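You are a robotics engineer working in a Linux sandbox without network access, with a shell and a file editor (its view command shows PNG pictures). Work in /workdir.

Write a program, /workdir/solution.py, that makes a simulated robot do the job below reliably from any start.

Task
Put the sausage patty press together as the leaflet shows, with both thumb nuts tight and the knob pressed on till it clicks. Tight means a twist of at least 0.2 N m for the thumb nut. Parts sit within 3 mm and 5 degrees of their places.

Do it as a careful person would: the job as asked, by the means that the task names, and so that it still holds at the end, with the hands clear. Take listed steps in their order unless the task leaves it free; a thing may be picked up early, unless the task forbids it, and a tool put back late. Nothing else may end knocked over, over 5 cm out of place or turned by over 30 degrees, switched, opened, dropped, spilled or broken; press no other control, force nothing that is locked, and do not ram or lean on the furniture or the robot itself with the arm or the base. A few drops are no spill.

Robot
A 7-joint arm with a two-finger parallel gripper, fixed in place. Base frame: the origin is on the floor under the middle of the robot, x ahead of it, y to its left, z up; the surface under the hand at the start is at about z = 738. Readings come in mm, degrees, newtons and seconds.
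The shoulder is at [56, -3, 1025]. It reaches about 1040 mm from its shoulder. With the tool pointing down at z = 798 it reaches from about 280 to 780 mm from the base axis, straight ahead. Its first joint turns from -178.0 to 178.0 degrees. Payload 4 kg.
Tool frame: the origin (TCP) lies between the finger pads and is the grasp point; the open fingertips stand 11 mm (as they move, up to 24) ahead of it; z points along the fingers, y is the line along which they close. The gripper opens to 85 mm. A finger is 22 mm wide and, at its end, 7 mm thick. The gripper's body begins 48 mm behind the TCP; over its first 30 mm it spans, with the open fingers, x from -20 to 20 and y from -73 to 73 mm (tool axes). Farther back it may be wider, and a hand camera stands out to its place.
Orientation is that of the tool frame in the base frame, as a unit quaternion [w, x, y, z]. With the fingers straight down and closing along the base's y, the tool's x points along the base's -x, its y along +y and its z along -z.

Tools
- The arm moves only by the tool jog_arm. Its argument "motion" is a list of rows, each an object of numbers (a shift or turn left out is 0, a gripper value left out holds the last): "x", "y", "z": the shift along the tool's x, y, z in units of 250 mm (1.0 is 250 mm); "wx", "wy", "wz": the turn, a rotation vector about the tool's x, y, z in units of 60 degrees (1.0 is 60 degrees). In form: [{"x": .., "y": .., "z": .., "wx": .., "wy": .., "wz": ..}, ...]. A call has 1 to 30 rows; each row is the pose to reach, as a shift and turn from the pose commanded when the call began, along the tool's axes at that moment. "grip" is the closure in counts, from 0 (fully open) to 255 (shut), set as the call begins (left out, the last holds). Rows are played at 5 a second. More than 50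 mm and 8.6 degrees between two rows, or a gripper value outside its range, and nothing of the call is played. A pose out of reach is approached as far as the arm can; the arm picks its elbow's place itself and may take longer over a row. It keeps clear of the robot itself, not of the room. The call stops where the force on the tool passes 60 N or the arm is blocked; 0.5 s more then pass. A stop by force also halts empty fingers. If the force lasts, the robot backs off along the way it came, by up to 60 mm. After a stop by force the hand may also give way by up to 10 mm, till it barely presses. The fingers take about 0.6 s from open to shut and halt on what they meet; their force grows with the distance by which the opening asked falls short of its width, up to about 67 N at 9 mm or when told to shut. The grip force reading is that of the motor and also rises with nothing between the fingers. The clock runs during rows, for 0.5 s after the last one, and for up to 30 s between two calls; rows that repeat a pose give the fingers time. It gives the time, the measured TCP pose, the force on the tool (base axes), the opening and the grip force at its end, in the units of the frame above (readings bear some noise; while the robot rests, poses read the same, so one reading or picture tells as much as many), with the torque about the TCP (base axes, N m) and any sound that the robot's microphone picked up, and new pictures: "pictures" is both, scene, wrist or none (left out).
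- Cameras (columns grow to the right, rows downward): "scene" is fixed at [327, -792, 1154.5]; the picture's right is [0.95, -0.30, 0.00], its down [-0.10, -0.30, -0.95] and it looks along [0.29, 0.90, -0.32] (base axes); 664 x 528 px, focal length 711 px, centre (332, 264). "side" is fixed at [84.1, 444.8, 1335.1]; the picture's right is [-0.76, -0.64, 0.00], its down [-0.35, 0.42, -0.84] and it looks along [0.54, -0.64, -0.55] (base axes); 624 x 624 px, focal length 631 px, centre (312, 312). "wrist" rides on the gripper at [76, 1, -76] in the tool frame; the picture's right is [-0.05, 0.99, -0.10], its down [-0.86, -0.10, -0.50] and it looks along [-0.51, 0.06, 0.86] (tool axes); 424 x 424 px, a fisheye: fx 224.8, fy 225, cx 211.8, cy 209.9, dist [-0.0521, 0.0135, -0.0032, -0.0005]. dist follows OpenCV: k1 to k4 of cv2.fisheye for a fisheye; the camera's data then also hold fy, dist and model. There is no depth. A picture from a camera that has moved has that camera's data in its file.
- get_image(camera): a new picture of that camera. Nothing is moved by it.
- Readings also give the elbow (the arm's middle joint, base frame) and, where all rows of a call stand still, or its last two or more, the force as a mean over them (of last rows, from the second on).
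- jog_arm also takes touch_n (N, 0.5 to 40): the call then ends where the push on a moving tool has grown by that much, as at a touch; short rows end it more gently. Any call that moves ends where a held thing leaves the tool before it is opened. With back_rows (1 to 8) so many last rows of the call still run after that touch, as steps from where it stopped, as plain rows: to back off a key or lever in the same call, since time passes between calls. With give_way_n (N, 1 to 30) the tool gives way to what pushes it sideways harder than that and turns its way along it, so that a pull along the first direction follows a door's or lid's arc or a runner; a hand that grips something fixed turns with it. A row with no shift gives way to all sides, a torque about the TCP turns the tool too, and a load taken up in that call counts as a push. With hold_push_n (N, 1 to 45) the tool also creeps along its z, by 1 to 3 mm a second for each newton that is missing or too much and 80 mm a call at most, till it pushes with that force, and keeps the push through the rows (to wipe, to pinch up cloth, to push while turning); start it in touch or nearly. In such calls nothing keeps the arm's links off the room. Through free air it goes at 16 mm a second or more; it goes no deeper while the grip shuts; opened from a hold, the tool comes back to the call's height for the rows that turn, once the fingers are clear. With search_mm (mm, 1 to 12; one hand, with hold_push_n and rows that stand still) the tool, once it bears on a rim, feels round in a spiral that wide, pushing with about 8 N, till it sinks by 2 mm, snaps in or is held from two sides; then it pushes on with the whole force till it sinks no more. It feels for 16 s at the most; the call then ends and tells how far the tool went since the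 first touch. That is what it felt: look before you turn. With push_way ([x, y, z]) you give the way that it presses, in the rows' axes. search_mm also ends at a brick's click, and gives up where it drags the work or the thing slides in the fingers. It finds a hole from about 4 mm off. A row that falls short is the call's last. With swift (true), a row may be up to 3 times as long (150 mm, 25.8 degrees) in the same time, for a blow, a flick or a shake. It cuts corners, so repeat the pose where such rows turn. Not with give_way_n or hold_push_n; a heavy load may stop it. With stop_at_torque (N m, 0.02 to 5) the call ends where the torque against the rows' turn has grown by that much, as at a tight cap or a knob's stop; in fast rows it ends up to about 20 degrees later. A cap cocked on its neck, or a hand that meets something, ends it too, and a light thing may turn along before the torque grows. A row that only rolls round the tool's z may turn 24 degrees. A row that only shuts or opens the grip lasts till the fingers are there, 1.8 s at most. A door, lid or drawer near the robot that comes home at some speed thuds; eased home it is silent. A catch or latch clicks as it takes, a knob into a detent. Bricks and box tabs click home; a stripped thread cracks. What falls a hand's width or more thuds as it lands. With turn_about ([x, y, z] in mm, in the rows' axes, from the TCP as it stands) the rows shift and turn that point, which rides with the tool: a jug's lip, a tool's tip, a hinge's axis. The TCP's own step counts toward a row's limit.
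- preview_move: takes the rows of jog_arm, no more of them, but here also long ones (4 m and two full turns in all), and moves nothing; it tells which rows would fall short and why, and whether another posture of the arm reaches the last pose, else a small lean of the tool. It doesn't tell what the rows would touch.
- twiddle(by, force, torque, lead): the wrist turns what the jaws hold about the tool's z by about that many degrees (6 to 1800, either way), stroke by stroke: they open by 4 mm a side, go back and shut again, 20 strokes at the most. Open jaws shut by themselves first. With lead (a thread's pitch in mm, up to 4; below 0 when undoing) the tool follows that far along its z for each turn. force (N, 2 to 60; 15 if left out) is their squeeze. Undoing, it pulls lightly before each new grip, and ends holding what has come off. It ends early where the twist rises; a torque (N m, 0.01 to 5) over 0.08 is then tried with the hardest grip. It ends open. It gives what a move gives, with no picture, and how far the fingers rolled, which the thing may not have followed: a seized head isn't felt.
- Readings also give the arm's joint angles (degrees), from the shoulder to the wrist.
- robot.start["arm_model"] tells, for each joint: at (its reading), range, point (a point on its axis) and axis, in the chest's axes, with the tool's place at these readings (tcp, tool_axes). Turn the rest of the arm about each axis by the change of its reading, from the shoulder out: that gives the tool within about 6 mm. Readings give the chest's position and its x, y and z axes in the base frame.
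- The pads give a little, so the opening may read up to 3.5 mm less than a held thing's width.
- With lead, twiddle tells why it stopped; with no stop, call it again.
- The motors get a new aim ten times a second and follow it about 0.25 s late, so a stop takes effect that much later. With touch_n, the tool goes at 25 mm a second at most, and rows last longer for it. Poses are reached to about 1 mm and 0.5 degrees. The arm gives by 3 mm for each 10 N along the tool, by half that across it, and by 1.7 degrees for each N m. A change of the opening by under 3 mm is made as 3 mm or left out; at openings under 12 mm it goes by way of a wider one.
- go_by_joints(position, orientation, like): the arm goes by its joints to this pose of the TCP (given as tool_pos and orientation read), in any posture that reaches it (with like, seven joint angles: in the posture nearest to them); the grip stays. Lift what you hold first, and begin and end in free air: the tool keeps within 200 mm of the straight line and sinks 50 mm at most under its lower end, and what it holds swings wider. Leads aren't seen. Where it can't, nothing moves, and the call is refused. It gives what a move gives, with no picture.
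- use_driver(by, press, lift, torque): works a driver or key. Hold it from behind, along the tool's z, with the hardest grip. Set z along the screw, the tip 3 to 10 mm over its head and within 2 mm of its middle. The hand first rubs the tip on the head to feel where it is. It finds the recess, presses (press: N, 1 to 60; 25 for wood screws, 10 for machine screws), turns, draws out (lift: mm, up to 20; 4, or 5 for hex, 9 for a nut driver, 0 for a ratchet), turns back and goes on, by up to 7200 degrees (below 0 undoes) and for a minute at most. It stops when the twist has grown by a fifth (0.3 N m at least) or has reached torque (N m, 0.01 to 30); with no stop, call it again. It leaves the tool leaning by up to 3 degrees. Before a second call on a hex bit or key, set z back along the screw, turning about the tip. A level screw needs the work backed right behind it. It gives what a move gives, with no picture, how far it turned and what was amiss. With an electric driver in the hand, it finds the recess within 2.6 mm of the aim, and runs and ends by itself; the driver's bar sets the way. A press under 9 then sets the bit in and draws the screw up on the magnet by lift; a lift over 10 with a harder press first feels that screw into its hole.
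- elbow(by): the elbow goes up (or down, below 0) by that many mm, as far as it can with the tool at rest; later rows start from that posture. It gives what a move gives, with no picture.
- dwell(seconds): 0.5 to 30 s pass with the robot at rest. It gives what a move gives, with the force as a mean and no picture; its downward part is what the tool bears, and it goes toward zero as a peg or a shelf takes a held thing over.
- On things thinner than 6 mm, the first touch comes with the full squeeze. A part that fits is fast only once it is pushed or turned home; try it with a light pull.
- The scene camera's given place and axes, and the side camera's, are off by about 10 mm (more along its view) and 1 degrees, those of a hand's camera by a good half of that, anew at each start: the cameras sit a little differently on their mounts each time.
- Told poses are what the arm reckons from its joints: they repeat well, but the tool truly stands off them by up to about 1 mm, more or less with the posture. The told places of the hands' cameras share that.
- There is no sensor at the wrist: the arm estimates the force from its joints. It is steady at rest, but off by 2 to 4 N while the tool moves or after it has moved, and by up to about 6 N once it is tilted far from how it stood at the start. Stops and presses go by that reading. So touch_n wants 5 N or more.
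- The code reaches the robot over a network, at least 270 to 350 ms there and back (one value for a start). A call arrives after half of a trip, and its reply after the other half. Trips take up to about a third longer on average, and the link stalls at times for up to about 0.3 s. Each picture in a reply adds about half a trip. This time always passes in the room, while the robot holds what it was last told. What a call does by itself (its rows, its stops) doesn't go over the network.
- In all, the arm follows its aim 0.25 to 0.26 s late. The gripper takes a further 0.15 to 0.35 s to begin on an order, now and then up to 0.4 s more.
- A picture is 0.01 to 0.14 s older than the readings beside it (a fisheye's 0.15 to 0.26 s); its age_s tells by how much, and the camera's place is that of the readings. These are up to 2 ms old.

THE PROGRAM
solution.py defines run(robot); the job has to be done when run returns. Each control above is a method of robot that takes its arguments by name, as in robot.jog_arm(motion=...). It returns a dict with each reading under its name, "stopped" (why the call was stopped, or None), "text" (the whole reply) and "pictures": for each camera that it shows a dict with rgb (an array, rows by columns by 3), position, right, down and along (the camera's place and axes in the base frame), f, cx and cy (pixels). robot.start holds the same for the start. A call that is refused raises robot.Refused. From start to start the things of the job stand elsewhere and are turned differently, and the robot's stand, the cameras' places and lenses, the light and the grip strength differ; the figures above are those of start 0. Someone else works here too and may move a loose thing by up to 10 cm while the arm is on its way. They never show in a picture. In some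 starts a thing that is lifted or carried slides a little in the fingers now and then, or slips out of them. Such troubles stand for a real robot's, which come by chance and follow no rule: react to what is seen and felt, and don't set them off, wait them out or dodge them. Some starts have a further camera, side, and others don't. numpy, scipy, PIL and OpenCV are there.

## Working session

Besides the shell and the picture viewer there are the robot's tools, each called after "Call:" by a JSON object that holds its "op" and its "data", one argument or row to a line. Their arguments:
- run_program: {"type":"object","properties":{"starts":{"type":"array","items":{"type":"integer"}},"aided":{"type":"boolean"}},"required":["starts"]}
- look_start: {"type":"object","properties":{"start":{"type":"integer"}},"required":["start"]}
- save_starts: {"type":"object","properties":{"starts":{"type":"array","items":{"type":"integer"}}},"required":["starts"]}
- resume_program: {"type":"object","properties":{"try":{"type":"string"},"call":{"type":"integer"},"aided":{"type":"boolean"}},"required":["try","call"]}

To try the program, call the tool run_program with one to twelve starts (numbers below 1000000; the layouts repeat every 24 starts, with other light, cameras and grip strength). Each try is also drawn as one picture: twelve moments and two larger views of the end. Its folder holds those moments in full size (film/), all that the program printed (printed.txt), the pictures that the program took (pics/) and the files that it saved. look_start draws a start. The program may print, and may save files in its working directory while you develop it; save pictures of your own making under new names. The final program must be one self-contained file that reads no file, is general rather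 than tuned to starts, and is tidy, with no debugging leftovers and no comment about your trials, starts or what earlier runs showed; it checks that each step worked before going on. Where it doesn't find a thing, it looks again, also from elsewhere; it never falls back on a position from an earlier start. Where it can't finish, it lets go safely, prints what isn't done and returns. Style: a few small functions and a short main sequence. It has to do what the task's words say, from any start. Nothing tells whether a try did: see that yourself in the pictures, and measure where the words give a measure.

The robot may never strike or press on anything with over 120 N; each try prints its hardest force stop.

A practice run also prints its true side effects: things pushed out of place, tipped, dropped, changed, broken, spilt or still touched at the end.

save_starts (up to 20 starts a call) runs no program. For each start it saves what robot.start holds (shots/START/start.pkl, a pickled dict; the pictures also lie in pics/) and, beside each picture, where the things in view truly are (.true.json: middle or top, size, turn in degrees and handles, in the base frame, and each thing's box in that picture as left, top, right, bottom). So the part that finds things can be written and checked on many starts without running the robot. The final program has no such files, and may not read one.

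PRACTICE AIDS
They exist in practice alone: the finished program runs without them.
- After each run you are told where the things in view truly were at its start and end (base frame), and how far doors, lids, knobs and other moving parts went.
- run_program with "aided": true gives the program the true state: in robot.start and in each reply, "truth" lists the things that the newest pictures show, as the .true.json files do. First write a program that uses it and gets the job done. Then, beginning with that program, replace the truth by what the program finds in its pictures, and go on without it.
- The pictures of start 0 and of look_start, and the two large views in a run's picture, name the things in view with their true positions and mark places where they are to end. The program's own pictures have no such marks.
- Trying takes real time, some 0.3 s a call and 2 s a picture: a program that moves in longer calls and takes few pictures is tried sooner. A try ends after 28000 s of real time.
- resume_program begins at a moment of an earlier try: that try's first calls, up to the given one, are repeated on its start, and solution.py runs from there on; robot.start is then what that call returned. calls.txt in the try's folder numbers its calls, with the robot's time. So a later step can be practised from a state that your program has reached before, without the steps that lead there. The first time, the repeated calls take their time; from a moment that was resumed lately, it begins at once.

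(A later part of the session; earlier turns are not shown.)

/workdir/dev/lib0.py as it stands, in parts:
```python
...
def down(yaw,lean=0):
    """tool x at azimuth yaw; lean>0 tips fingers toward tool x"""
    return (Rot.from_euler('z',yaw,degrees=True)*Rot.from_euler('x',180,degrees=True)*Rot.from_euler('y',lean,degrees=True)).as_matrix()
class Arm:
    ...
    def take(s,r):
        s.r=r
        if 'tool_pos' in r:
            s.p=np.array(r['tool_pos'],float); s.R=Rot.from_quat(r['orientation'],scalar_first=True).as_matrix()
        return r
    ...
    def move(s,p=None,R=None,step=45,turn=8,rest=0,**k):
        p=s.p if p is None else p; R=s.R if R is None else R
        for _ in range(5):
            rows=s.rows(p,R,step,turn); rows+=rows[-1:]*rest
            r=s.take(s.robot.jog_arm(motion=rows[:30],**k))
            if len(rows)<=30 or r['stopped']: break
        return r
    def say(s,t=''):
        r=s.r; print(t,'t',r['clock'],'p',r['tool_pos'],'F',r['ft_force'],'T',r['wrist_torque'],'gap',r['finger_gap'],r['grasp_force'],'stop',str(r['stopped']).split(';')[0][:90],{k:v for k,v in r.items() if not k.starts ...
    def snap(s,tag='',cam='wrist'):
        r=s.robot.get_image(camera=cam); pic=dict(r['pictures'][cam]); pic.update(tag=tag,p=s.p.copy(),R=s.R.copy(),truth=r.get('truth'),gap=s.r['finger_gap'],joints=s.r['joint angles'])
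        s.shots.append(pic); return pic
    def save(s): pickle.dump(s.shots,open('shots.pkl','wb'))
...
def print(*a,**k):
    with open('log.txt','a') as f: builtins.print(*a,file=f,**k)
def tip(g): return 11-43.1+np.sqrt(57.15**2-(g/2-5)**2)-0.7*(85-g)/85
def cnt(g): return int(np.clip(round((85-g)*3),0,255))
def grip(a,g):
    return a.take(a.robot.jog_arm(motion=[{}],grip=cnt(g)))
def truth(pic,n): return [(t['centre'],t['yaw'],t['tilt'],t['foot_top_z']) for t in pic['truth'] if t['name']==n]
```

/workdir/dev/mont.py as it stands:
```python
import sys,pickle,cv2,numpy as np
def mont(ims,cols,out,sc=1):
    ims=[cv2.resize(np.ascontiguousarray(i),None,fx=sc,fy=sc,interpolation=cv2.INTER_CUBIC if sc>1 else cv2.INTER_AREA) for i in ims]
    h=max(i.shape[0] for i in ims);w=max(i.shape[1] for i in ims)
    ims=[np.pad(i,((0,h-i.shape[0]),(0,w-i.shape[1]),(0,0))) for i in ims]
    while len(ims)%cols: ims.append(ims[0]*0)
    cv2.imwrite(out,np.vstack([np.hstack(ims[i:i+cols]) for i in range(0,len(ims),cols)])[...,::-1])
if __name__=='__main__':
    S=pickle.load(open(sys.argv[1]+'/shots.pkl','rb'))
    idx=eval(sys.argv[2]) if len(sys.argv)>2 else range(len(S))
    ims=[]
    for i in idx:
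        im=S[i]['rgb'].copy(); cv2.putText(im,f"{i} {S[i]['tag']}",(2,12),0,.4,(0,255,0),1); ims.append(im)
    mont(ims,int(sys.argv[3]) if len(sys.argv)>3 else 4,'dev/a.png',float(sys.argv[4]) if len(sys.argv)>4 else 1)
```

```bash
cd /workdir; d=$(ls -d runs/*|tail -1); cut -c1-330 $d/log.txt ; python3 dev/mont.py $d "range(1,12)" 4 0.8
```

```text
grip cross bar t 204.9 p [694.8, -249.4, 765.7] F [-0.5, -0.1, 1.0] T [0.05, -0.1, 0.03] gap 26.9 67.0 stop None {'mean force': [-0.18, 0.2, 1.21]}
[([695.0, -250.0, 745.0], -5.0, 0, [738.0, 752.0])]
[([695.0, -250.0, 904.0], -5.0, 0, [897.0, 910.0])]
up t 207.3 p [695.5, -249.1, 923.6] F [-0.9, -0.1, -0.2] T [-0.02, -0.1, 0.02] gap 26.9 66.5 stop None {}
over t 212.0 p [534.7, 6.6, 901.6] F [-1.8, -1.1, -0.7] T [0.28, -0.21, -0.01] gap 26.9 66.9 stop None {'mean force': [-1.39, -0.67, -0.99]}
over t 213.5 p [535.3, 5.4, 902.1] F [-0.1, 0.4, -1.4] T [0.07, 0.01, -0.02] gap 26.9 66.9 stop None {'mean force': [-0.15, 0.16, -0.77]}
[([535.0, 5.0, 882.0], 19.0, 0, [875.0, 888.0])]
down to 840.6 t 219.5 p [536.0, 6.1, 842.0] F [-0.4, 0.7, -0.4] T [-0.05, 0.01, 0.1] gap 26.9 66.4 stop stopped in row 22: the force on the tool changed by as much as was asked {}
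[([536.0, 6.0, 821.0], 19.0, 0, [815.0, 828.0])]
[([535.0, 6.0, 821.0], 19.0, 0, [815.0, 828.0])] [([535.0, 6.0, 790.0], -161.0, 0, [738.0, 841.0])]
grip thumb nut t 231.8 p [431.2, -124.0, 765.4] F [-0.1, 0.6, 1.1] T [-0.02, 0.03, -0.05] gap 27.5 66.1 stop None {'mean force': [-0.04, 0.62, 1.03]}
[([431.0, -124.0, 746.0], -105.0, 0, [738.0, 754.0]), ([565.0, -123.0, 746.0], -166.0, 0, [738.0, 754.0])]
[([430.0, -125.0, 906.0], -105.0, 0, [898.0, 914.0]), ([565.0, -123.0, 746.0], -166.0, 0, [738.0, 754.0])]
up t 234.2 p [430.3, -124.7, 925.4] F [-1.8, 0.1, -0.2] T [0.03, -0.2, -0.02] gap 27.5 66.9 stop None {}
over t 238.6 p [588.9, 24.6, 872.2] F [0.6, 0.0, 0.0] T [0.03, 0.05, 0.04] gap 27.5 66.7 stop None {'mean force': [0.59, 0.03, -0.71]}
over t 240.1 p [589.0, 24.6, 872.4] F [0.5, -0.1, -0.1] T [0.05, 0.04, 0.06] gap 27.5 66.8 stop None {'mean force': [0.58, 0.02, -0.05]}
[([589.0, 24.0, 853.0], -86.0, 0, [845.0, 860.0]), ([565.0, -123.0, 746.0], -166.0, 0, [738.0, 754.0])]
down to 860.5 t 242.8 p [589.4, 24.5, 862.3] F [-0.1, 0.1, 1.0] T [-0.08, 0.1, 0.13] gap 27.5 66.4 stop stopped in row 5: the force on the tool changed by as much as was asked {}
[([589.0, 24.0, 843.0], -86.0, 0, [835.0, 851.0]), ([565.0, -123.0, 746.0], -166.0, 0, [738.0, 754.0])]
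twiddle t 293.4 p [589.5, 23.2, 859.9] F [0.0, -0.5, 0.3] T [0.1, 0.03, -0.03] gap 41.6 0.0 stop None {'mean force': [-0.28, -0.56, 0.36], 'fingers rolled': 720.0, 'strokes': 5}
clock: 293.4
tool_pos: [589.5, 23.2, 859.9]
orientation: [-0.002, -0.161, 0.987, 0.008]
ft_force: [0.0, -0.5, 0.3]
mean force: [-0.28, -0.56, 0.36]
wrist_torque: [0.1, 0.03, -0.03]
finger_gap: 41.6
grasp_force: 0.0
joint angles: [25.0, 44.9, 41.1, 85.1, -32.5, 62.7, -138.3]
elbow: [335.1, 119.9, 1319.9]
chest position: [-0.1, 0.0, 1024.7]
chest axes: [[1.0, 0.0, 0.0], [0.0, 1.0, 0.0], [0.0, 0.0, 1.0]]
fingers rolled: 720.0
strokes: 5
[([589.0, 23.0, 841.0], -86.0, 0, [833.0, 848.0]), ([565.0, -123.0, 746.0], -166.0, 0, [738.0, 754.0])] [([535.0, 5.0, 790.0], -161.0, 0, [738.0, 841.0])]
twiddle t 355.5 p [589.3, 23.3, 857.6] F [0.9, -0.2, 1.7] T [0.12, 0.2, -0.1] gap 41.6 0.0 stop None {'mean force': [1.0, -0.29, 1.25], 'fingers rolled': 750.0, 'strokes': 5}
[([590.0, 23.0, 838.0], -117.0, 0, [830.0, 846.0]), ([565.0, -123.0, 746.0], -166.0, 0, [738.0, 754.0])] [([535.0, 5.0, 790.0], -162.0, 0, [738.0, 841.0])]
```

View /workdir/dev/a.png

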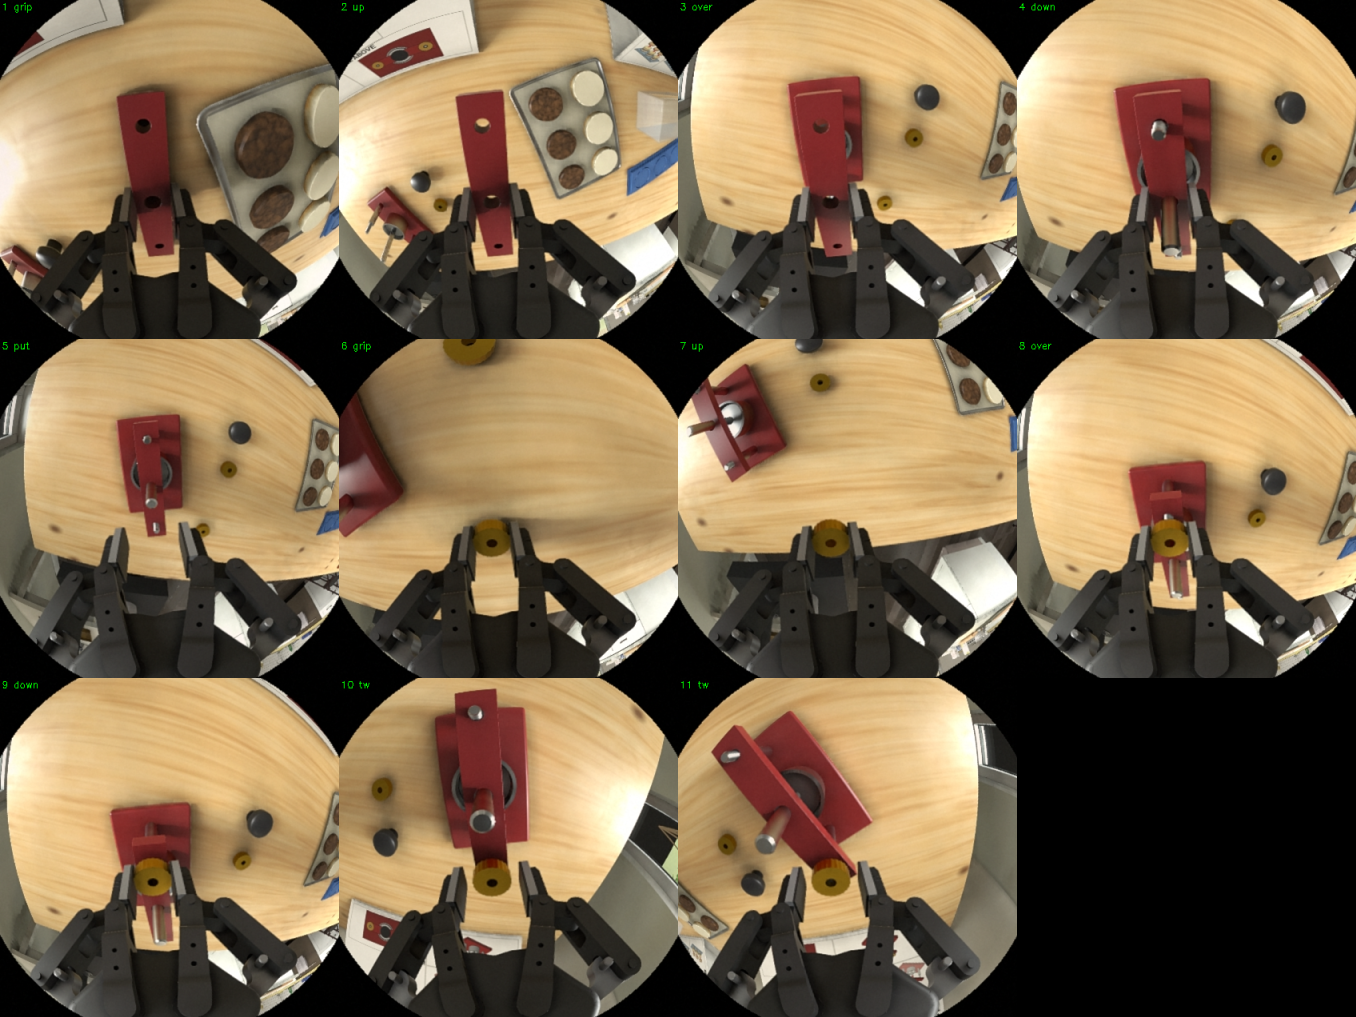

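```bash
cd /workdir; tail -3 runs/007_start0/calls.txt; cat dev/lib0.py > solution.py; cat >> solution.py <<'E'
def run(robot):
    a=Arm(robot)
    def TT():
        T={}
        for t in a.snap('s','side')['truth']: T.setdefault(t['name'],[]).append(t)
        return T
    for i in range(2):
        t0=time.time()
        a.take(robot.twiddle(by=1800,force=15,torque=0.3,lead=1.25)); a.say('twiddle'); print(a.r['text'].split('chest axes')[1]);p=a.snap('tw'); print(truth(p,'thumb nut'),truth(p,'press base'),time.time()-t0)
    T=TT()
    B=T['press base'][0]; s=B['size'][0]/170; z0=B['foot_top_z'][0]+.4; b=np.array(B['centre'][:2]); by=(B['yaw']+90)%180-90
    a.move([*a.p[:2],z0+200]); a.move(None,down(-60)); a.move(None,down(0)); print(a.r['joint angles'])
    def pick(t,w,ztip,yaw):
        c=t['centre']; z=z0+ztip+tip(w)
        a.move([*a.p[:2],z0+200]); a.move([c[0],c[1],z0+200],down(yaw),grip=cnt(w+20)); a.move([c[0],c[1],z],down(yaw),rest=2)
        grip(a,0); a.say('grip '+t['name']); print(truth(a.snap('grip'),t['name']))
        a.move([*a.p[:2],z+160]); print(truth(a.snap('up'),t['name'])); a.say('up')
        return z
    def put(n,xy,z,h,yaw,w):
        a.move([*xy,a.p[2]],down(yaw),rest=2); a.move([*xy,z+h+4],down(yaw),rest=2);a.say('over');a.move([*xy,z+h+4],down(yaw),rest=2); a.say('over'); print(truth(a.snap('over'),n))
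        a.move([*xy,z-3],down(yaw),step=3,touch_n=7); a.say(f'down to {z:.1f}'); print(truth(a.snap('down'),n))
    def leave(n,w):
        grip(a,w+12); a.move([*a.p[:2],z0+220]); p=a.snap('put'); print(truth(p,n),truth(p,'press base'))
    z=pick(T['press knob'][0],40*s,12,0); put('press knob',T['plunger'][0]['centre'][:2],z+115*s,25,by,40*s)
    for f in (10,20,30,40):
        a.take(robot.jog_arm(motion=[{}]*10,hold_push_n=f)); a.say(f'push {f}'); print(truth(a.snap('push'),'press knob'))
    leave('press knob',40)
    a.snap('s','scene')
    a.save()
E
```

```text
130 355.9 s get_image
131 356.4 s get_image
132 356.9 s get_image
```

Call:
{"op": "resume_program", "data": {
  "try": "runs/007_start0",
  "call": 129,
  "aided": true
}}

```text
start 0: the program ran to its end; ended at 481 s after 33 calls; force stops 0; side effects: none; picture: runs/008_start0/film.png
truly, at the start (base frame, mm): press base middle [533.0, 10.0, 790.0], turned -160.0 degrees; grooved disc middle [713.0, 87.0, 745.0], turned 108.0 degrees; patty ring middle [731.0, -54.0, 755.0], turned -10.0 degrees; plunger middle [526.0, 171.0, 790.0], turned 13.0 degrees; cross bar middle [695.0, -231.0, 745.0], turned 3.0 degrees; thumb nut middle [431.0, -124.0, 746.0], turned -105.0 degrees; thumb nut middle [565.0, -123.0, 746.0], turned -166.0 degrees; press knob middle [632.0, -111.0, 755.0], turned -117.0 degrees; sausage patty middle [579.0, -387.0, 748.0], turned -137.0 degrees; biscuit bottom middle [602.0, -460.0, 749.0], turned -162.0 degrees
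truly, at the end (base frame, mm): press base middle [535.0, 6.0, 790.0], turned -163.0 degrees; patty ring middle [536.0, 6.0, 773.0], turned -30.0 degrees; plunger middle [536.0, 6.0, 819.0], turned 1.0 degrees; cross bar middle [535.0, 6.0, 821.0], turned 17.0 degrees; thumb nut middle [590.0, 23.0, 836.0], turned -127.0 degrees; thumb nut middle [565.0, -123.0, 746.0], turned -166.0 degrees; press knob middle [536.0, 6.0, 876.0], turned -101.0 degrees; leaflet middle [917.0, -57.0, 865.0], turned -92.0 degrees; sausage patty middle [651.0, -364.0, 748.0], turned -67.0 degrees; sausage patty middle [723.0, -340.0, 748.0], turned 3.0 degrees; sausage patty middle [579.0, -387.0, 748.0], turned -137.0 degrees
```

```bash
cd /workdir; d=$(ls -d runs/*|tail -1); cut -c1-330 $d/log.txt ; python3 dev/mont.py $d "[1,3,4,5,6,10,11,12]" 4 0.7
```

```text
twiddle t 415.9 p [589.7, 23.5, 856.2] F [-0.4, -0.7, 0.5] T [0.15, 0.02, 0.01] gap 41.6 0.1 stop None {'mean force': [-0.49, -0.81, 0.64], 'fingers rolled': 720.0, 'strokes': 5}
: [[1.0, 0.0, 0.0], [0.0, 1.0, 0.0], [0.0, 0.0, 1.0]]
fingers rolled: 720.0
strokes: 5
[([590.0, 23.0, 836.0], -117.0, 0, [828.0, 843.0]), ([565.0, -123.0, 746.0], -166.0, 0, [738.0, 754.0])] [([535.0, 5.0, 790.0], -161.0, 0, [738.0, 841.0])] 86.9683690071106
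twiddle t 438.1 p [589.3, 23.3, 856.4] F [0.0, 0.5, 1.4] T [-0.12, 0.07, -0.06] gap 41.6 0.0 stop the twist at the wrist rose to the torque asked for {'mean force': [0.01, 0.53, 1.1], 'fingers rolled': 1.0, 'strokes': 2}
: [[1.0, 0.0, 0.0], [0.0, 1.0, 0.0], [0.0, 0.0, 1.0]]
fingers rolled: 1.0
strokes: 2
stopped: the twist at the wrist rose to the torque asked for
[([590.0, 23.0, 836.0], -127.0, 0, [828.0, 843.0]), ([565.0, -123.0, 746.0], -166.0, 0, [738.0, 754.0])] [([535.0, 6.0, 790.0], -163.0, 0, [738.0, 841.0])] 29.914443969726562
[2.5, 34.8, -0.1, 78.2, 0.4, 67.0, -2.5]
grip press knob t 451.1 p [632.7, -111.0, 773.3] F [0.1, 0.3, 1.3] T [-0.15, 0.01, -0.05] gap 37.6 66.4 stop None {'mean force': [-0.07, 0.58, 1.26]}
[([633.0, -111.0, 755.0], -117.0, 0, [738.0, 772.0])]
[([632.0, -110.0, 915.0], -117.0, 0, [898.0, 932.0])]
up t 453.3 p [631.8, -110.0, 933.5] F [-1.4, 0.0, 0.0] T [0.08, -0.2, 0.18] gap 37.6 66.4 stop None {}
over t 457.3 p [536.8, 5.8, 911.3] F [-1.2, 0.1, -0.4] T [-0.06, -0.18, -0.03] gap 37.6 67.1 stop None {'mean force': [-1.01, 0.1, -0.56]}
over t 458.8 p [535.8, 6.3, 912.4] F [-1.6, -0.2, 0.1] T [-0.01, -0.24, -0.02] gap 37.6 66.4 stop None {'mean force': [-1.48, -0.31, -0.07]}
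[([536.0, 6.0, 894.0], -100.0, 1, [877.0, 911.0])]
down to 882.9 t 461.9 p [535.9, 6.7, 896.0] F [0.4, 0.7, 2.6] T [-0.17, 0.04, 0.01] gap 37.6 66.9 stop stopped in row 9: the force on the tool changed by as much as was asked {}
[([536.0, 6.0, 878.0], -101.0, 1, [861.0, 895.0])]
push 10 t 465.3 p [536.1, 6.7, 895.8] F [-1.6, 0.7, 9.0] T [-0.15, 0.1, 0.01] gap 37.6 66.4 stop None {'mean force': [-1.29, 0.71, 9.0]}
[([536.0, 6.0, 877.0], -101.0, 0, [860.0, 894.0])]
push 20 t 468.8 p [536.3, 6.5, 895.3] F [-4.8, 0.5, 19.7] T [-0.2, 0.17, -0.01] gap 37.6 67.3 stop None {'mean force': [-4.46, 0.47, 18.89]}
[([536.0, 6.0, 877.0], -101.0, 1, [860.0, 894.0])]
push 30 t 472.2 p [535.9, 6.2, 894.4] F [-7.8, 0.2, 29.6] T [-0.1, 0.36, 0.03] gap 37.6 67.5 stop None {'mean force': [-7.67, 0.25, 28.44], 'heard': 'snap'}
[([536.0, 6.0, 876.0], -101.0, 0, [859.0, 893.0])]
push 40 t 475.5 p [536.1, 6.1, 894.4] F [-11.3, 0.1, 40.5] T [-0.11, 0.44, 0.03] gap 37.6 67.0 stop None {'mean force': [-10.88, 0.11, 39.21]}
[([536.0, 6.0, 876.0], -101.0, 0, [859.0, 893.0])]
[([536.0, 6.0, 876.0], -101.0, 0, [860.0, 893.0])] [([535.0, 6.0, 790.0], -163.0, 0, [738.0, 841.0])]
```

View /workdir/dev/a.png

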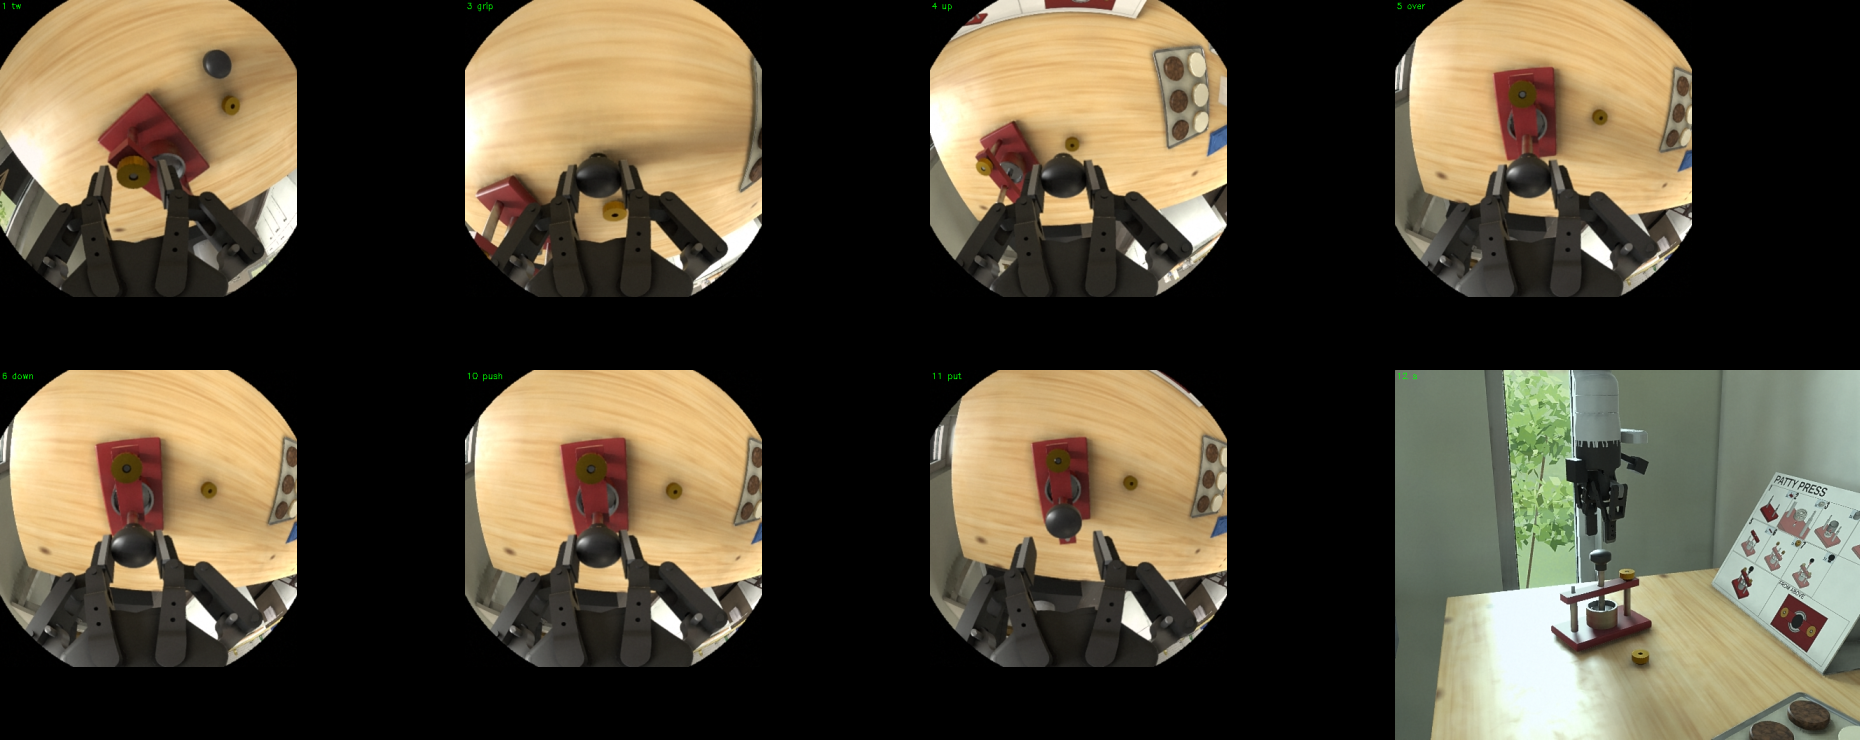

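```bash
cd /workdir; cat dev/lib0.py > solution.py; cat >> solution.py <<'E'
SH=np.array([60,0,1025.])
def az(p): return np.degrees(np.arctan2(p[1],p[0]-60))
def reach(p,R):
    a=np.radians(az(p))
    for l in range(0,70,2):
        Q=Rot.from_rotvec(np.radians(l)*np.array([np.sin(a),-np.cos(a),0])).as_matrix()@R
        if np.linalg.norm(np.array(p)-309.5*Q[:,2]-SH)<722: break
    return Q
def run(robot):
    t0=time.time()
    a=Arm(robot); rng=np.random.default_rng(1)
    q=Rot.from_matrix(down(0,10)).as_quat(scalar_first=True)
    a.take(robot.go_by_joints(position=[490,80,1040],orientation=q.tolist(),like=[10,20,0,90,0,60,-10])); print(a.r['joint angles'])
    for y in(-320,-120,80,280,480):
        a.move([490,y,1040],down(0,10),rest=2); a.say(); print(a.r['joint angles']);a.snap('survey')
    T=[t for t in robot.start['truth'] if t['name'].split()[-1] in('bar','disc','ring','plunger','base','knob','nut')]
    B=[t for t in T if t['name']=='press base'][0]; z0=B['foot_top_z'][0]; b=B['centre']
    for dy,ln,h in ((0,35,150),(120,0,145),(0,-10,150),(-120,15,170)):
        R=down(az(b)+dy,ln); p=np.array([b[0],b[1],z0+h]); R=reach(p,R)
        a.move(p,R,rest=2); a.say('cal'); print(a.r['joint angles']); a.snap('cal')
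    tall=[np.array(t['centre'][:2]) for t in T if t['name']=='plunger']+[np.array(b[:2])+k*60*np.array([np.cos(np.radians(B['yaw'])),np.sin(np.radians(B['yaw']))]) for k in(-1,1)]
    for t in T:
        if t is B: continue
        c=t['centre']; p=np.array([c[0],c[1],z0+145]); R=reach(p,down(az(p)))
        a.move(p,R,rest=2); a.say(t['name']); print(a.r['joint angles']); a.snap(t['name'])
        if min(np.linalg.norm(p[:2]-k) for k in tall)>125:
            p2=np.array([c[0],c[1],z0+60]); a.move(p2,R,rest=1)
            E=[a.p-p2]
            for i in range(3): a.move(p2,R,rest=1); E.append(a.p-p2)
            print('settle',np.array(E).ravel()); a.snap(t['name']+' low'); a.move(p,R)
    a.save(); print('real',time.time()-t0)
E
```

```text
(no output)
```

Call:
{"op": "run_program", "data": {
  "starts": [0,1,2,3,4,5,6,7,8,9,10,11],
  "aided": true
}}

```text
start 0: the program ran to its end; ended at 104 s after 63 calls; force stops 0; side effects: none; picture: runs/009_start0/film.png
truly, at the start (base frame, mm): press base middle [533.0, 10.0, 790.0], turned -160.0 degrees; grooved disc middle [713.0, 87.0, 745.0], turned 108.0 degrees; patty ring middle [731.0, -54.0, 755.0], turned -10.0 degrees; plunger middle [526.0, 171.0, 790.0], turned 13.0 degrees; cross bar middle [695.0, -231.0, 745.0], turned 3.0 degrees; thumb nut middle [431.0, -124.0, 746.0], turned -105.0 degrees; thumb nut middle [565.0, -123.0, 746.0], turned -166.0 degrees; press knob middle [632.0, -111.0, 755.0], turned -117.0 degrees; sausage patty middle [579.0, -387.0, 748.0], turned -137.0 degrees; biscuit bottom middle [602.0, -460.0, 749.0], turned -162.0 degrees
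truly, at the end (base frame, mm): press base middle [533.0, 10.0, 790.0], turned -160.0 degrees; grooved disc middle [713.0, 87.0, 745.0], turned 108.0 degrees; patty ring middle [731.0, -54.0, 755.0], turned -10.0 degrees; plunger middle [526.0, 171.0, 790.0], turned 13.0 degrees; cross bar middle [695.0, -231.0, 745.0], turned 3.0 degrees; thumb nut middle [431.0, -124.0, 746.0], turned -105.0 degrees; thumb nut middle [565.0, -123.0, 746.0], turned -166.0 degrees; press knob middle [632.0, -111.0, 755.0], turned -117.0 degrees; sausage patty middle [723.0, -340.0, 748.0], turned 3.0 degrees; sausage patty middle [651.0, -364.0, 748.0], turned -67.0 degrees; leaflet middle [917.0, -57.0, 865.0], turned -92.0 degrees; sausage patty middle [579.0, -387.0, 748.0], turned -137.0 degrees; small sheet pan middle [663.0, -400.0, 742.0], turned -72.0 degrees; biscuit bottom middle [747.0, -414.0, 749.0], turned -22.0 degrees; biscuit bottom middle [675.0, -437.0, 749.0], turned -92.0 degrees; biscuit bottom middle [602.0, -460.0, 749.0], turned -162.0 degrees

start 1: the program ran to its end; ended at 95 s after 57 calls; force stops 0; side effects: none; picture: runs/009_start1/film.png
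truly, at the start (base frame, mm): press base middle [626.0, 115.0, 785.0], turned -117.0 degrees; grooved disc middle [494.0, 22.0, 741.0], turned 36.0 degrees; patty ring middle [763.0, 60.0, 752.0], turned 3.0 degrees; plunger middle [480.0, 179.0, 785.0], turned -21.0 degrees; cross bar middle [739.0, -70.0, 742.0], turned 34.0 degrees; thumb nut middle [424.0, -22.0, 743.0], turned -177.0 degrees; thumb nut middle [539.0, 291.0, 743.0], turned -86.0 degrees; press knob middle [570.0, -49.0, 751.0], turned 103.0 degrees
truly, at the end (base frame, mm): press base middle [626.0, 115.0, 785.0], turned -117.0 degrees; grooved disc middle [494.0, 22.0, 741.0], turned 36.0 degrees; patty ring middle [763.0, 60.0, 752.0], turned 3.0 degrees; plunger middle [480.0, 179.0, 785.0], turned -21.0 degrees; cross bar middle [739.0, -70.0, 742.0], turned 34.0 degrees; thumb nut middle [424.0, -22.0, 743.0], turned -177.0 degrees; thumb nut middle [539.0, 291.0, 743.0], turned -86.0 degrees; press knob middle [570.0, -49.0, 751.0], turned 103.0 degrees; sausage patty middle [586.0, -189.0, 745.0], turned -154.0 degrees; sausage patty middle [666.0, -187.0, 745.0], turned -84.0 degrees; small sheet pan middle [667.0, -225.0, 739.0], turned -89.0 degrees; biscuit bottom middle [587.0, -264.0, 747.0], turned -179.0 degrees; sausage patty middle [747.0, -186.0, 745.0], turned -14.0 degrees; biscuit bottom middle [667.0, -263.0, 747.0], turned -109.0 degrees; biscuit bottom middle [748.0, -261.0, 747.0], turned -39.0 degrees; freezer tray middle [547.0, -452.0, 742.0], turned -35.0 degrees

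start 2: the program ran to its end; ended at 94 s after 57 calls; force stops 0; side effects: none; picture: runs/009_start2/film.png
truly, at the start (base frame, mm): press base middle [610.0, 183.0, 794.0], turned 8.0 degrees; grooved disc middle [804.0, 323.0, 749.0], turned -54.0 degrees; patty ring middle [577.0, 14.0, 760.0], turned 128.0 degrees; plunger middle [691.0, 373.0, 794.0], turned -56.0 degrees; cross bar middle [732.0, 50.0, 749.0], turned -37.0 degrees; thumb nut middle [604.0, 348.0, 750.0], turned -88.0 degrees; thumb nut middle [471.0, -6.0, 750.0], turned -131.0 degrees; press knob middle [480.0, 285.0, 759.0], turned -150.0 degrees; sausage patty middle [643.0, -110.0, 752.0], turned -156.0 degrees; biscuit bottom middle [641.0, -185.0, 753.0], turned 179.0 degrees; sausage patty middle [721.0, -111.0, 752.0], turned -86.0 degrees; biscuit bottom middle [720.0, -186.0, 753.0], turned -111.0 degrees; small sheet pan middle [721.0, -148.0, 746.0], turned -91.0 degrees
truly, at the end (base frame, mm): press base middle [610.0, 183.0, 794.0], turned 8.0 degrees; grooved disc middle [804.0, 323.0, 749.0], turned -54.0 degrees; patty ring middle [577.0, 14.0, 760.0], turned 128.0 degrees; plunger middle [691.0, 373.0, 794.0], turned -56.0 degrees; cross bar middle [732.0, 50.0, 749.0], turned -37.0 degrees; thumb nut middle [604.0, 348.0, 750.0], turned -88.0 degrees; thumb nut middle [471.0, -6.0, 750.0], turned -131.0 degrees; press knob middle [480.0, 285.0, 759.0], turned -150.0 degrees; sausage patty middle [643.0, -110.0, 752.0], turned -156.0 degrees

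start 3: the program ran to its end; ended at 101 s after 63 calls; force stops 0; side effects: none; picture: runs/009_start3/film.png
truly, at the start (base frame, mm): press base middle [585.0, -101.0, 791.0], turned -119.0 degrees; grooved disc middle [478.0, -286.0, 747.0], turned -68.0 degrees; patty ring middle [747.0, 56.0, 757.0], turned 122.0 degrees; plunger middle [582.0, 82.0, 791.0], turned 169.0 degrees; cross bar middle [726.0, -164.0, 747.0], turned -121.0 degrees; thumb nut middle [447.0, -108.0, 748.0], turned -23.0 degrees; thumb nut middle [465.0, 143.0, 748.0], turned 18.0 degrees; press knob middle [629.0, -257.0, 757.0], turned 66.0 degrees
truly, at the end (base frame, mm): press base middle [585.0, -101.0, 791.0], turned -119.0 degrees; grooved disc middle [478.0, -286.0, 747.0], turned -68.0 degrees; patty ring middle [747.0, 56.0, 757.0], turned 122.0 degrees; plunger middle [582.0, 82.0, 791.0], turned 169.0 degrees; cross bar middle [726.0, -164.0, 747.0], turned -121.0 degrees; thumb nut middle [447.0, -108.0, 748.0], turned -23.0 degrees; thumb nut middle [465.0, 143.0, 748.0], turned 18.0 degrees; press knob middle [629.0, -257.0, 757.0], turned 66.0 degrees; sausage patty middle [576.0, -337.0, 751.0], turned -173.0 degrees; sausage patty middle [652.0, -362.0, 751.0], turned -103.0 degrees; small sheet pan middle [641.0, -398.0, 744.0], turned -108.0 degrees; sausage patty middle [729.0, -387.0, 751.0], turned -33.0 degrees; biscuit bottom middle [553.0, -409.0, 751.0], turned 162.0 degrees; biscuit bottom middle [629.0, -433.0, 751.0], turned -128.0 degrees; biscuit bottom middle [706.0, -458.0, 751.0], turned -58.0 degrees; leaflet middle [905.0, -66.0, 871.0], turned -93.0 degrees

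start 4: the program ran to its end; ended at 87 s after 51 calls; force stops 0; side effects: none; picture: runs/009_start4/film.png
truly, at the start (base frame, mm): press base middle [585.0, 282.0, 794.0], turned -85.0 degrees; grooved disc middle [575.0, 478.0, 748.0], turned 31.0 degrees; patty ring middle [478.0, 303.0, 759.0], turned -142.0 degrees; plunger middle [693.0, 444.0, 794.0], turned -146.0 degrees; cross bar middle [758.0, 197.0, 748.0], turned 97.0 degrees; thumb nut middle [643.0, 26.0, 749.0], turned -24.0 degrees; thumb nut middle [467.0, 212.0, 749.0], turned -94.0 degrees; press knob middle [449.0, 118.0, 758.0], turned -69.0 degrees; biscuit bottom middle [576.0, -125.0, 753.0], turned 180.0 degrees; sausage patty middle [577.0, -49.0, 752.0], turned -155.0 degrees; biscuit bottom middle [658.0, -126.0, 753.0], turned -110.0 degrees; freezer tray middle [542.0, -343.0, 748.0], turned -59.0 degrees; small sheet pan middle [658.0, -88.0, 745.0], turned -90.0 degrees; sausage patty middle [658.0, -49.0, 752.0], turned -85.0 degrees; biscuit bottom middle [739.0, -127.0, 753.0], turned -40.0 degrees; sausage patty middle [740.0, -50.0, 752.0], turned -15.0 degrees
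truly, at the end (base frame, mm): press base middle [585.0, 282.0, 794.0], turned -85.0 degrees; grooved disc middle [575.0, 478.0, 748.0], turned 31.0 degrees; patty ring middle [478.0, 303.0, 759.0], turned -142.0 degrees; plunger middle [693.0, 444.0, 794.0], turned -146.0 degrees; cross bar middle [758.0, 197.0, 748.0], turned 97.0 degrees; thumb nut middle [643.0, 26.0, 749.0], turned -24.0 degrees; thumb nut middle [467.0, 212.0, 749.0], turned -94.0 degrees; press knob middle [408.0, 48.0, 758.0], turned -70.0 degrees; sausage patty middle [577.0, -49.0, 752.0], turned -155.0 degrees; sausage patty middle [658.0, -49.0, 752.0], turned -85.0 degrees; biscuit bottom middle [576.0, -125.0, 753.0], turned 180.0 degrees; small sheet pan middle [658.0, -88.0, 745.0], turned -90.0 degrees; biscuit bottom middle [658.0, -126.0, 753.0], turned -110.0 degrees; sausage patty middle [740.0, -50.0, 752.0], turned -15.0 degrees; biscuit bottom middle [739.0, -127.0, 753.0], turned -40.0 degrees

start 5: the program ran to its end; ended at 91 s after 57 calls; force stops 0; side effects: none; picture: runs/009_start5/film.png
truly, at the start (base frame, mm): press base middle [528.0, 304.0, 790.0], turned 167.0 degrees; grooved disc middle [544.0, 121.0, 744.0], turned 46.0 degrees; patty ring middle [535.0, 52.0, 755.0], turned 157.0 degrees; plunger middle [579.0, 459.0, 790.0], turned 13.0 degrees; cross bar middle [660.0, 362.0, 744.0], turned -88.0 degrees; thumb nut middle [760.0, -27.0, 745.0], turned -126.0 degrees; thumb nut middle [654.0, 221.0, 745.0], turned 175.0 degrees; press knob middle [665.0, 92.0, 755.0], turned -54.0 degrees; sausage patty middle [588.0, -73.0, 747.0], turned -169.0 degrees; biscuit bottom middle [568.0, -148.0, 748.0], turned 166.0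 degrees; sausage patty middle [662.0, -92.0, 747.0], turned -99.0 degrees
truly, at the end (base frame, mm): press base middle [528.0, 304.0, 790.0], turned 167.0 degrees; grooved disc middle [544.0, 121.0, 744.0], turned 46.0 degrees; patty ring middle [535.0, 52.0, 755.0], turned 157.0 degrees; plunger middle [579.0, 459.0, 790.0], turned 13.0 degrees; cross bar middle [660.0, 362.0, 744.0], turned -88.0 degrees; thumb nut middle [760.0, -27.0, 745.0], turned -126.0 degrees; thumb nut middle [654.0, 221.0, 745.0], turned 175.0 degrees; press knob middle [753.0, 73.0, 754.0], turned -69.0 degrees; sausage patty middle [588.0, -73.0, 747.0], turned -169.0 degrees; sausage patty middle [662.0, -92.0, 747.0], turned -99.0 degrees; sausage patty middle [736.0, -111.0, 747.0], turned -29.0 degrees; leaflet middle [892.0, 218.0, 870.0], turned -89.0 degrees; small sheet pan middle [652.0, -130.0, 741.0], turned -104.0 degrees; biscuit bottom middle [568.0, -148.0, 748.0], turned 166.0 degrees; biscuit bottom middle [643.0, -167.0, 748.0], turned -124.0 degrees; biscuit bottom middle [717.0, -187.0, 748.0], turned -54.0 degrees

start 6: the program ran to its end; ended at 91 s after 57 calls; force stops 0; side effects: none; picture: runs/009_start6/film.png
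truly, at the start (base frame, mm): press base middle [658.0, 270.0, 801.0], turned 157.0 degrees; grooved disc middle [777.0, 29.0, 756.0], turned 64.0 degrees; patty ring middle [522.0, -105.0, 767.0], turned 111.0 degrees; plunger middle [660.0, 370.0, 801.0], turned 23.0 degrees; cross bar middle [660.0, 49.0, 756.0], turned -39.0 degrees; thumb nut middle [559.0, 428.0, 757.0], turned -100.0 degrees; thumb nut middle [537.0, 116.0, 757.0], turned -2.0 degrees; press knob middle [491.0, 311.0, 766.0], turned -14.0 degrees; sausage patty middle [673.0, -122.0, 760.0], turned 179.0 degrees; biscuit bottom middle [640.0, -191.0, 761.0], turned 154.0 degrees
truly, at the end (base frame, mm): press base middle [658.0, 270.0, 801.0], turned 157.0 degrees; grooved disc middle [777.0, 29.0, 756.0], turned 64.0 degrees; patty ring middle [522.0, -105.0, 767.0], turned 111.0 degrees; plunger middle [660.0, 370.0, 801.0], turned 23.0 degrees; cross bar middle [660.0, 49.0, 756.0], turned -39.0 degrees; thumb nut middle [559.0, 428.0, 757.0], turned -100.0 degrees; thumb nut middle [537.0, 116.0, 757.0], turned -2.0 degrees; press knob middle [491.0, 311.0, 766.0], turned -14.0 degrees

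start 7: the program ran to its end; ended at 107 s after 69 calls; force stops 0; side effects: none; picture: runs/009_start7/film.png
truly, at the start (base frame, mm): press base middle [552.0, 323.0, 797.0], turned 45.0 degrees; grooved disc middle [670.0, 60.0, 751.0], turned -112.0 degrees; patty ring middle [735.0, 101.0, 762.0], turned -119.0 degrees; plunger middle [729.0, 404.0, 797.0], turned -163.0 degrees; cross bar middle [472.0, 148.0, 752.0], turned -105.0 degrees; thumb nut middle [783.0, 248.0, 753.0], turned -105.0 degrees; thumb nut middle [690.0, 170.0, 753.0], turned 148.0 degrees; press knob middle [506.0, 518.0, 762.0], turned 85.0 degrees
truly, at the end (base frame, mm): press base middle [552.0, 323.0, 797.0], turned 45.0 degrees; grooved disc middle [670.0, 60.0, 751.0], turned -112.0 degrees; patty ring middle [735.0, 101.0, 762.0], turned -119.0 degrees; plunger middle [729.0, 404.0, 797.0], turned -163.0 degrees; cross bar middle [472.0, 148.0, 752.0], turned -105.0 degrees; thumb nut middle [783.0, 248.0, 753.0], turned -105.0 degrees; thumb nut middle [690.0, 170.0, 753.0], turned 148.0 degrees; press knob middle [506.0, 518.0, 762.0], turned 85.0 degrees

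start 8: the program ran to its end; ended at 84 s after 51 calls; force stops 0; side effects: none; picture: runs/009_start8/film.png
truly, at the start (base frame, mm): press base middle [623.0, 203.0, 798.0], turned -89.0 degrees; grooved disc middle [748.0, 144.0, 754.0], turned -155.0 degrees; patty ring middle [486.0, 330.0, 764.0], turned -125.0 degrees; plunger middle [490.0, 537.0, 798.0], turned -11.0 degrees; cross bar middle [679.0, 380.0, 754.0], turned -100.0 degrees; thumb nut middle [497.0, 190.0, 755.0], turned 7.0 degrees; thumb nut middle [568.0, 457.0, 755.0], turned -169.0 degrees; press knob middle [595.0, 545.0, 764.0], turned 90.0 degrees; sausage patty middle [568.0, -13.0, 757.0], turned -165.0 degrees; sausage patty middle [647.0, -27.0, 757.0], turned -95.0 degrees
truly, at the end (base frame, mm): press base middle [623.0, 203.0, 798.0], turned -89.0 degrees; grooved disc middle [748.0, 144.0, 754.0], turned -155.0 degrees; patty ring middle [486.0, 330.0, 764.0], turned -125.0 degrees; plunger middle [490.0, 537.0, 798.0], turned -11.0 degrees; cross bar middle [679.0, 380.0, 754.0], turned -100.0 degrees; thumb nut middle [497.0, 190.0, 755.0], turned 7.0 degrees; thumb nut middle [568.0, 457.0, 755.0], turned -169.0 degrees; press knob middle [595.0, 545.0, 764.0], turned 90.0 degrees; leaflet middle [891.0, 304.0, 871.0], turned -86.0 degrees

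start 9: the program ran to its end; ended at 88 s after 51 calls; force stops 0; side effects: none; picture: runs/009_start9/film.png
truly, at the start (base frame, mm): press base middle [623.0, 188.0, 794.0], turned 152.0 degrees; grooved disc middle [528.0, 385.0, 750.0], turned 121.0 degrees; patty ring middle [616.0, 81.0, 761.0], turned 87.0 degrees; plunger middle [636.0, 388.0, 794.0], turned -134.0 degrees; cross bar middle [782.0, 60.0, 750.0], turned 123.0 degrees; thumb nut middle [695.0, 40.0, 751.0], turned -135.0 degrees; thumb nut middle [748.0, 3.0, 751.0], turned -43.0 degrees; press knob middle [776.0, 251.0, 760.0], turned -53.0 degrees
truly, at the end (base frame, mm): press base middle [623.0, 188.0, 794.0], turned 152.0 degrees; grooved disc middle [528.0, 385.0, 750.0], turned 121.0 degrees; patty ring middle [616.0, 81.0, 761.0], turned 87.0 degrees; plunger middle [636.0, 388.0, 794.0], turned -134.0 degrees; cross bar middle [782.0, 60.0, 750.0], turned 123.0 degrees; thumb nut middle [695.0, 40.0, 751.0], turned -135.0 degrees; thumb nut middle [748.0, 3.0, 751.0], turned -43.0 degrees; press knob middle [776.0, 251.0, 760.0], turned -53.0 degrees; leaflet middle [970.0, 139.0, 875.0], turned -95.0 degrees; sausage patty middle [740.0, -124.0, 755.0], turned 17.0 degrees

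start 10: the program ran to its end; ended at 113 s after 69 calls; force stops 0; side effects: none; picture: runs/009_start10/film.png
truly, at the start (base frame, mm): press base middle [654.0, 353.0, 786.0], turned 170.0 degrees; grooved disc middle [532.0, 559.0, 741.0], turned 75.0 degrees; patty ring middle [455.0, 286.0, 752.0], turned -69.0 degrees; plunger middle [409.0, 521.0, 786.0], turned 78.0 degrees; cross bar middle [671.0, 527.0, 741.0], turned 104.0 degrees; thumb nut middle [716.0, 197.0, 742.0], turned -159.0 degrees; thumb nut middle [572.0, 104.0, 742.0], turned -82.0 degrees; press knob middle [640.0, 179.0, 751.0], turned 16.0 degrees; sausage patty middle [558.0, -1.0, 745.0], turned -131.0 degrees
truly, at the end (base frame, mm): press base middle [654.0, 353.0, 786.0], turned 170.0 degrees; grooved disc middle [532.0, 559.0, 741.0], turned 75.0 degrees; patty ring middle [455.0, 286.0, 752.0], turned -69.0 degrees; plunger middle [409.0, 521.0, 786.0], turned 78.0 degrees; cross bar middle [671.0, 527.0, 741.0], turned 104.0 degrees; thumb nut middle [716.0, 197.0, 742.0], turned -159.0 degrees; thumb nut middle [572.0, 104.0, 742.0], turned -82.0 degrees; press knob middle [640.0, 179.0, 751.0], turned 16.0 degrees; sausage patty middle [707.0, 67.0, 745.0], turned 9.0 degrees; sausage patty middle [633.0, 33.0, 745.0], turned -61.0 degrees; small sheet pan middle [648.0, -1.0, 738.0], turned -66.0 degrees; sausage patty middle [558.0, -1.0, 745.0], turned -131.0 degrees; biscuit bottom middle [738.0, -1.0, 745.0], turned -16.0 degrees; biscuit bottom middle [664.0, -35.0, 745.0], turned -86.0 degrees; biscuit bottom middle [589.0, -69.0, 745.0], turned -156.0 degrees; leaflet middle [880.0, 369.0, 866.0], turned -84.0 degrees

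start 11: the program ran to its end; ended at 92 s after 51 calls; force stops 0; side effects: none; picture: runs/009_start11/film.png
truly, at the start (base frame, mm): press base middle [452.0, 352.0, 794.0], turned -22.0 degrees; grooved disc middle [624.0, 333.0, 750.0], turned 13.0 degrees; patty ring middle [712.0, 209.0, 760.0], turned 155.0 degrees; plunger middle [733.0, 481.0, 794.0], turned 120.0 degrees; cross bar middle [717.0, 45.0, 750.0], turned 128.0 degrees; thumb nut middle [635.0, 461.0, 751.0], turned -115.0 degrees; thumb nut middle [496.0, -32.0, 751.0], turned -71.0 degrees; press knob middle [564.0, 236.0, 760.0], turned -19.0 degrees; sausage patty middle [589.0, -96.0, 754.0], turned -152.0 degrees; biscuit bottom middle [593.0, -175.0, 755.0], turned -177.0 degrees; sausage patty middle [669.0, -92.0, 754.0], turned -82.0 degrees; small sheet pan middle [671.0, -131.0, 748.0], turned -87.0 degrees; biscuit bottom middle [673.0, -170.0, 755.0], turned -107.0 degrees; sausage patty middle [749.0, -87.0, 754.0], turned -12.0 degrees; biscuit bottom middle [753.0, -166.0, 755.0], turned -37.0 degrees; freezer tray middle [565.0, -403.0, 751.0], turned -93.0 degrees
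truly, at the end (base frame, mm): press base middle [452.0, 352.0, 794.0], turned -22.0 degrees; grooved disc middle [624.0, 333.0, 750.0], turned 13.0 degrees; patty ring middle [712.0, 209.0, 760.0], turned 155.0 degrees; plunger middle [733.0, 481.0, 794.0], turned 120.0 degrees; cross bar middle [780.0, 75.0, 750.0], turned 134.0 degrees; thumb nut middle [635.0, 461.0, 751.0], turned -115.0 degrees; thumb nut middle [496.0, -32.0, 751.0], turned -71.0 degrees; press knob middle [564.0, 236.0, 760.0], turned -19.0 degrees; leaflet middle [913.0, 272.0, 868.0], turned -85.0 degrees; sausage patty middle [589.0, -96.0, 754.0], turned -152.0 degrees; sausage patty middle [669.0, -92.0, 754.0], turned -82.0 degrees; sausage patty middle [749.0, -87.0, 754.0], turned -12.0 degrees; small sheet pan middle [671.0, -131.0, 748.0], turned -87.0 degrees; biscuit bottom middle [593.0, -175.0, 755.0], turned -177.0 degrees; biscuit bottom middle [673.0, -170.0, 755.0], turned -107.0 degrees
```

```bash
cd /workdir; ls runs | tail -12; grep -h real runs/*/log.txt | tr '\n' ' '; grep -h settle runs/*/log.txt | head -12; grep "reach\|stop [^N]" runs/*_start*/log.txt | grep -v "00[678]_" | cut -c1-330 | head
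```

```text
009_start0
009_start1
009_start10
009_start11
009_start2
009_start3
009_start4
009_start5
009_start6
009_start7
009_start8
009_start9
real 100.50874042510986 real 93.60568618774414 real 111.2589979171753 real 87.10309219360352 real 96.69665169715881 real 95.82592010498047 real 80.94676113128662 real 93.4618399143219 real 91.38263726234436 real 96.17403078079224 real 90.64741921424866 real 88.75168085098267 settle [-0.5  0.1  0.2  0.4 -0.1  0.7  0.4  0.  -0.5 -0.6  0.1  0.9]
settle [-0.4  0.1 -1.2  0.4 -0.2  0.5  0.4 -0.3  0.4 -0.1  1.1 -0.3]
settle [-0.7 -0.2  0.   0.2 -0.5 -1.1 -0.6  0.8  0.6  0.4 -0.1 -1. ]
settle [-0.3 -0.3 -0.6  0.7  0.5  0.3  0.2 -0.6  0.2 -0.4  0.3 -0.2]
settle [ 0.6  0.3  0.9  0.4 -0.6 -0.4 -0.3  0.4 -0.3 -0.2  0.4 -0.1]
settle [ 0.2 -0.1 -0.6  0.1  0.3  0.6  0.3  0.1 -0.8  0.2  0.1  0.6]
settle [ 0.7 -0.1 -0.5  0.2 -0.1  0.2  0.2 -0.3  0.  -0.4 -0.1  0.1]
settle [ 0.3  0.3  0.2  0.4  0.3  0.4 -0.2 -0.7 -0.8 -0.1  0.7  0.4]
settle [ 0.1 -0.8 -0.3  0.1  0.4  0.4  0.1  0.3  0.5  0.3 -0.5 -0.6]
settle [ 0.  -0.1 -0.2 -0.2  0.2  0.6 -0.2  0.1  0.5  0.4  0.2 -0.6]
settle [ 0.1 -0.1 -0.4  0.1  0.  -0.3  0.1 -0.2  1.  -0.7  0.6 -0.7]
settle [-0.5  0.4  0.   0.4 -0.1  0.2  0.3  0.   0.2  0.3 -0.1  0.2]
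```

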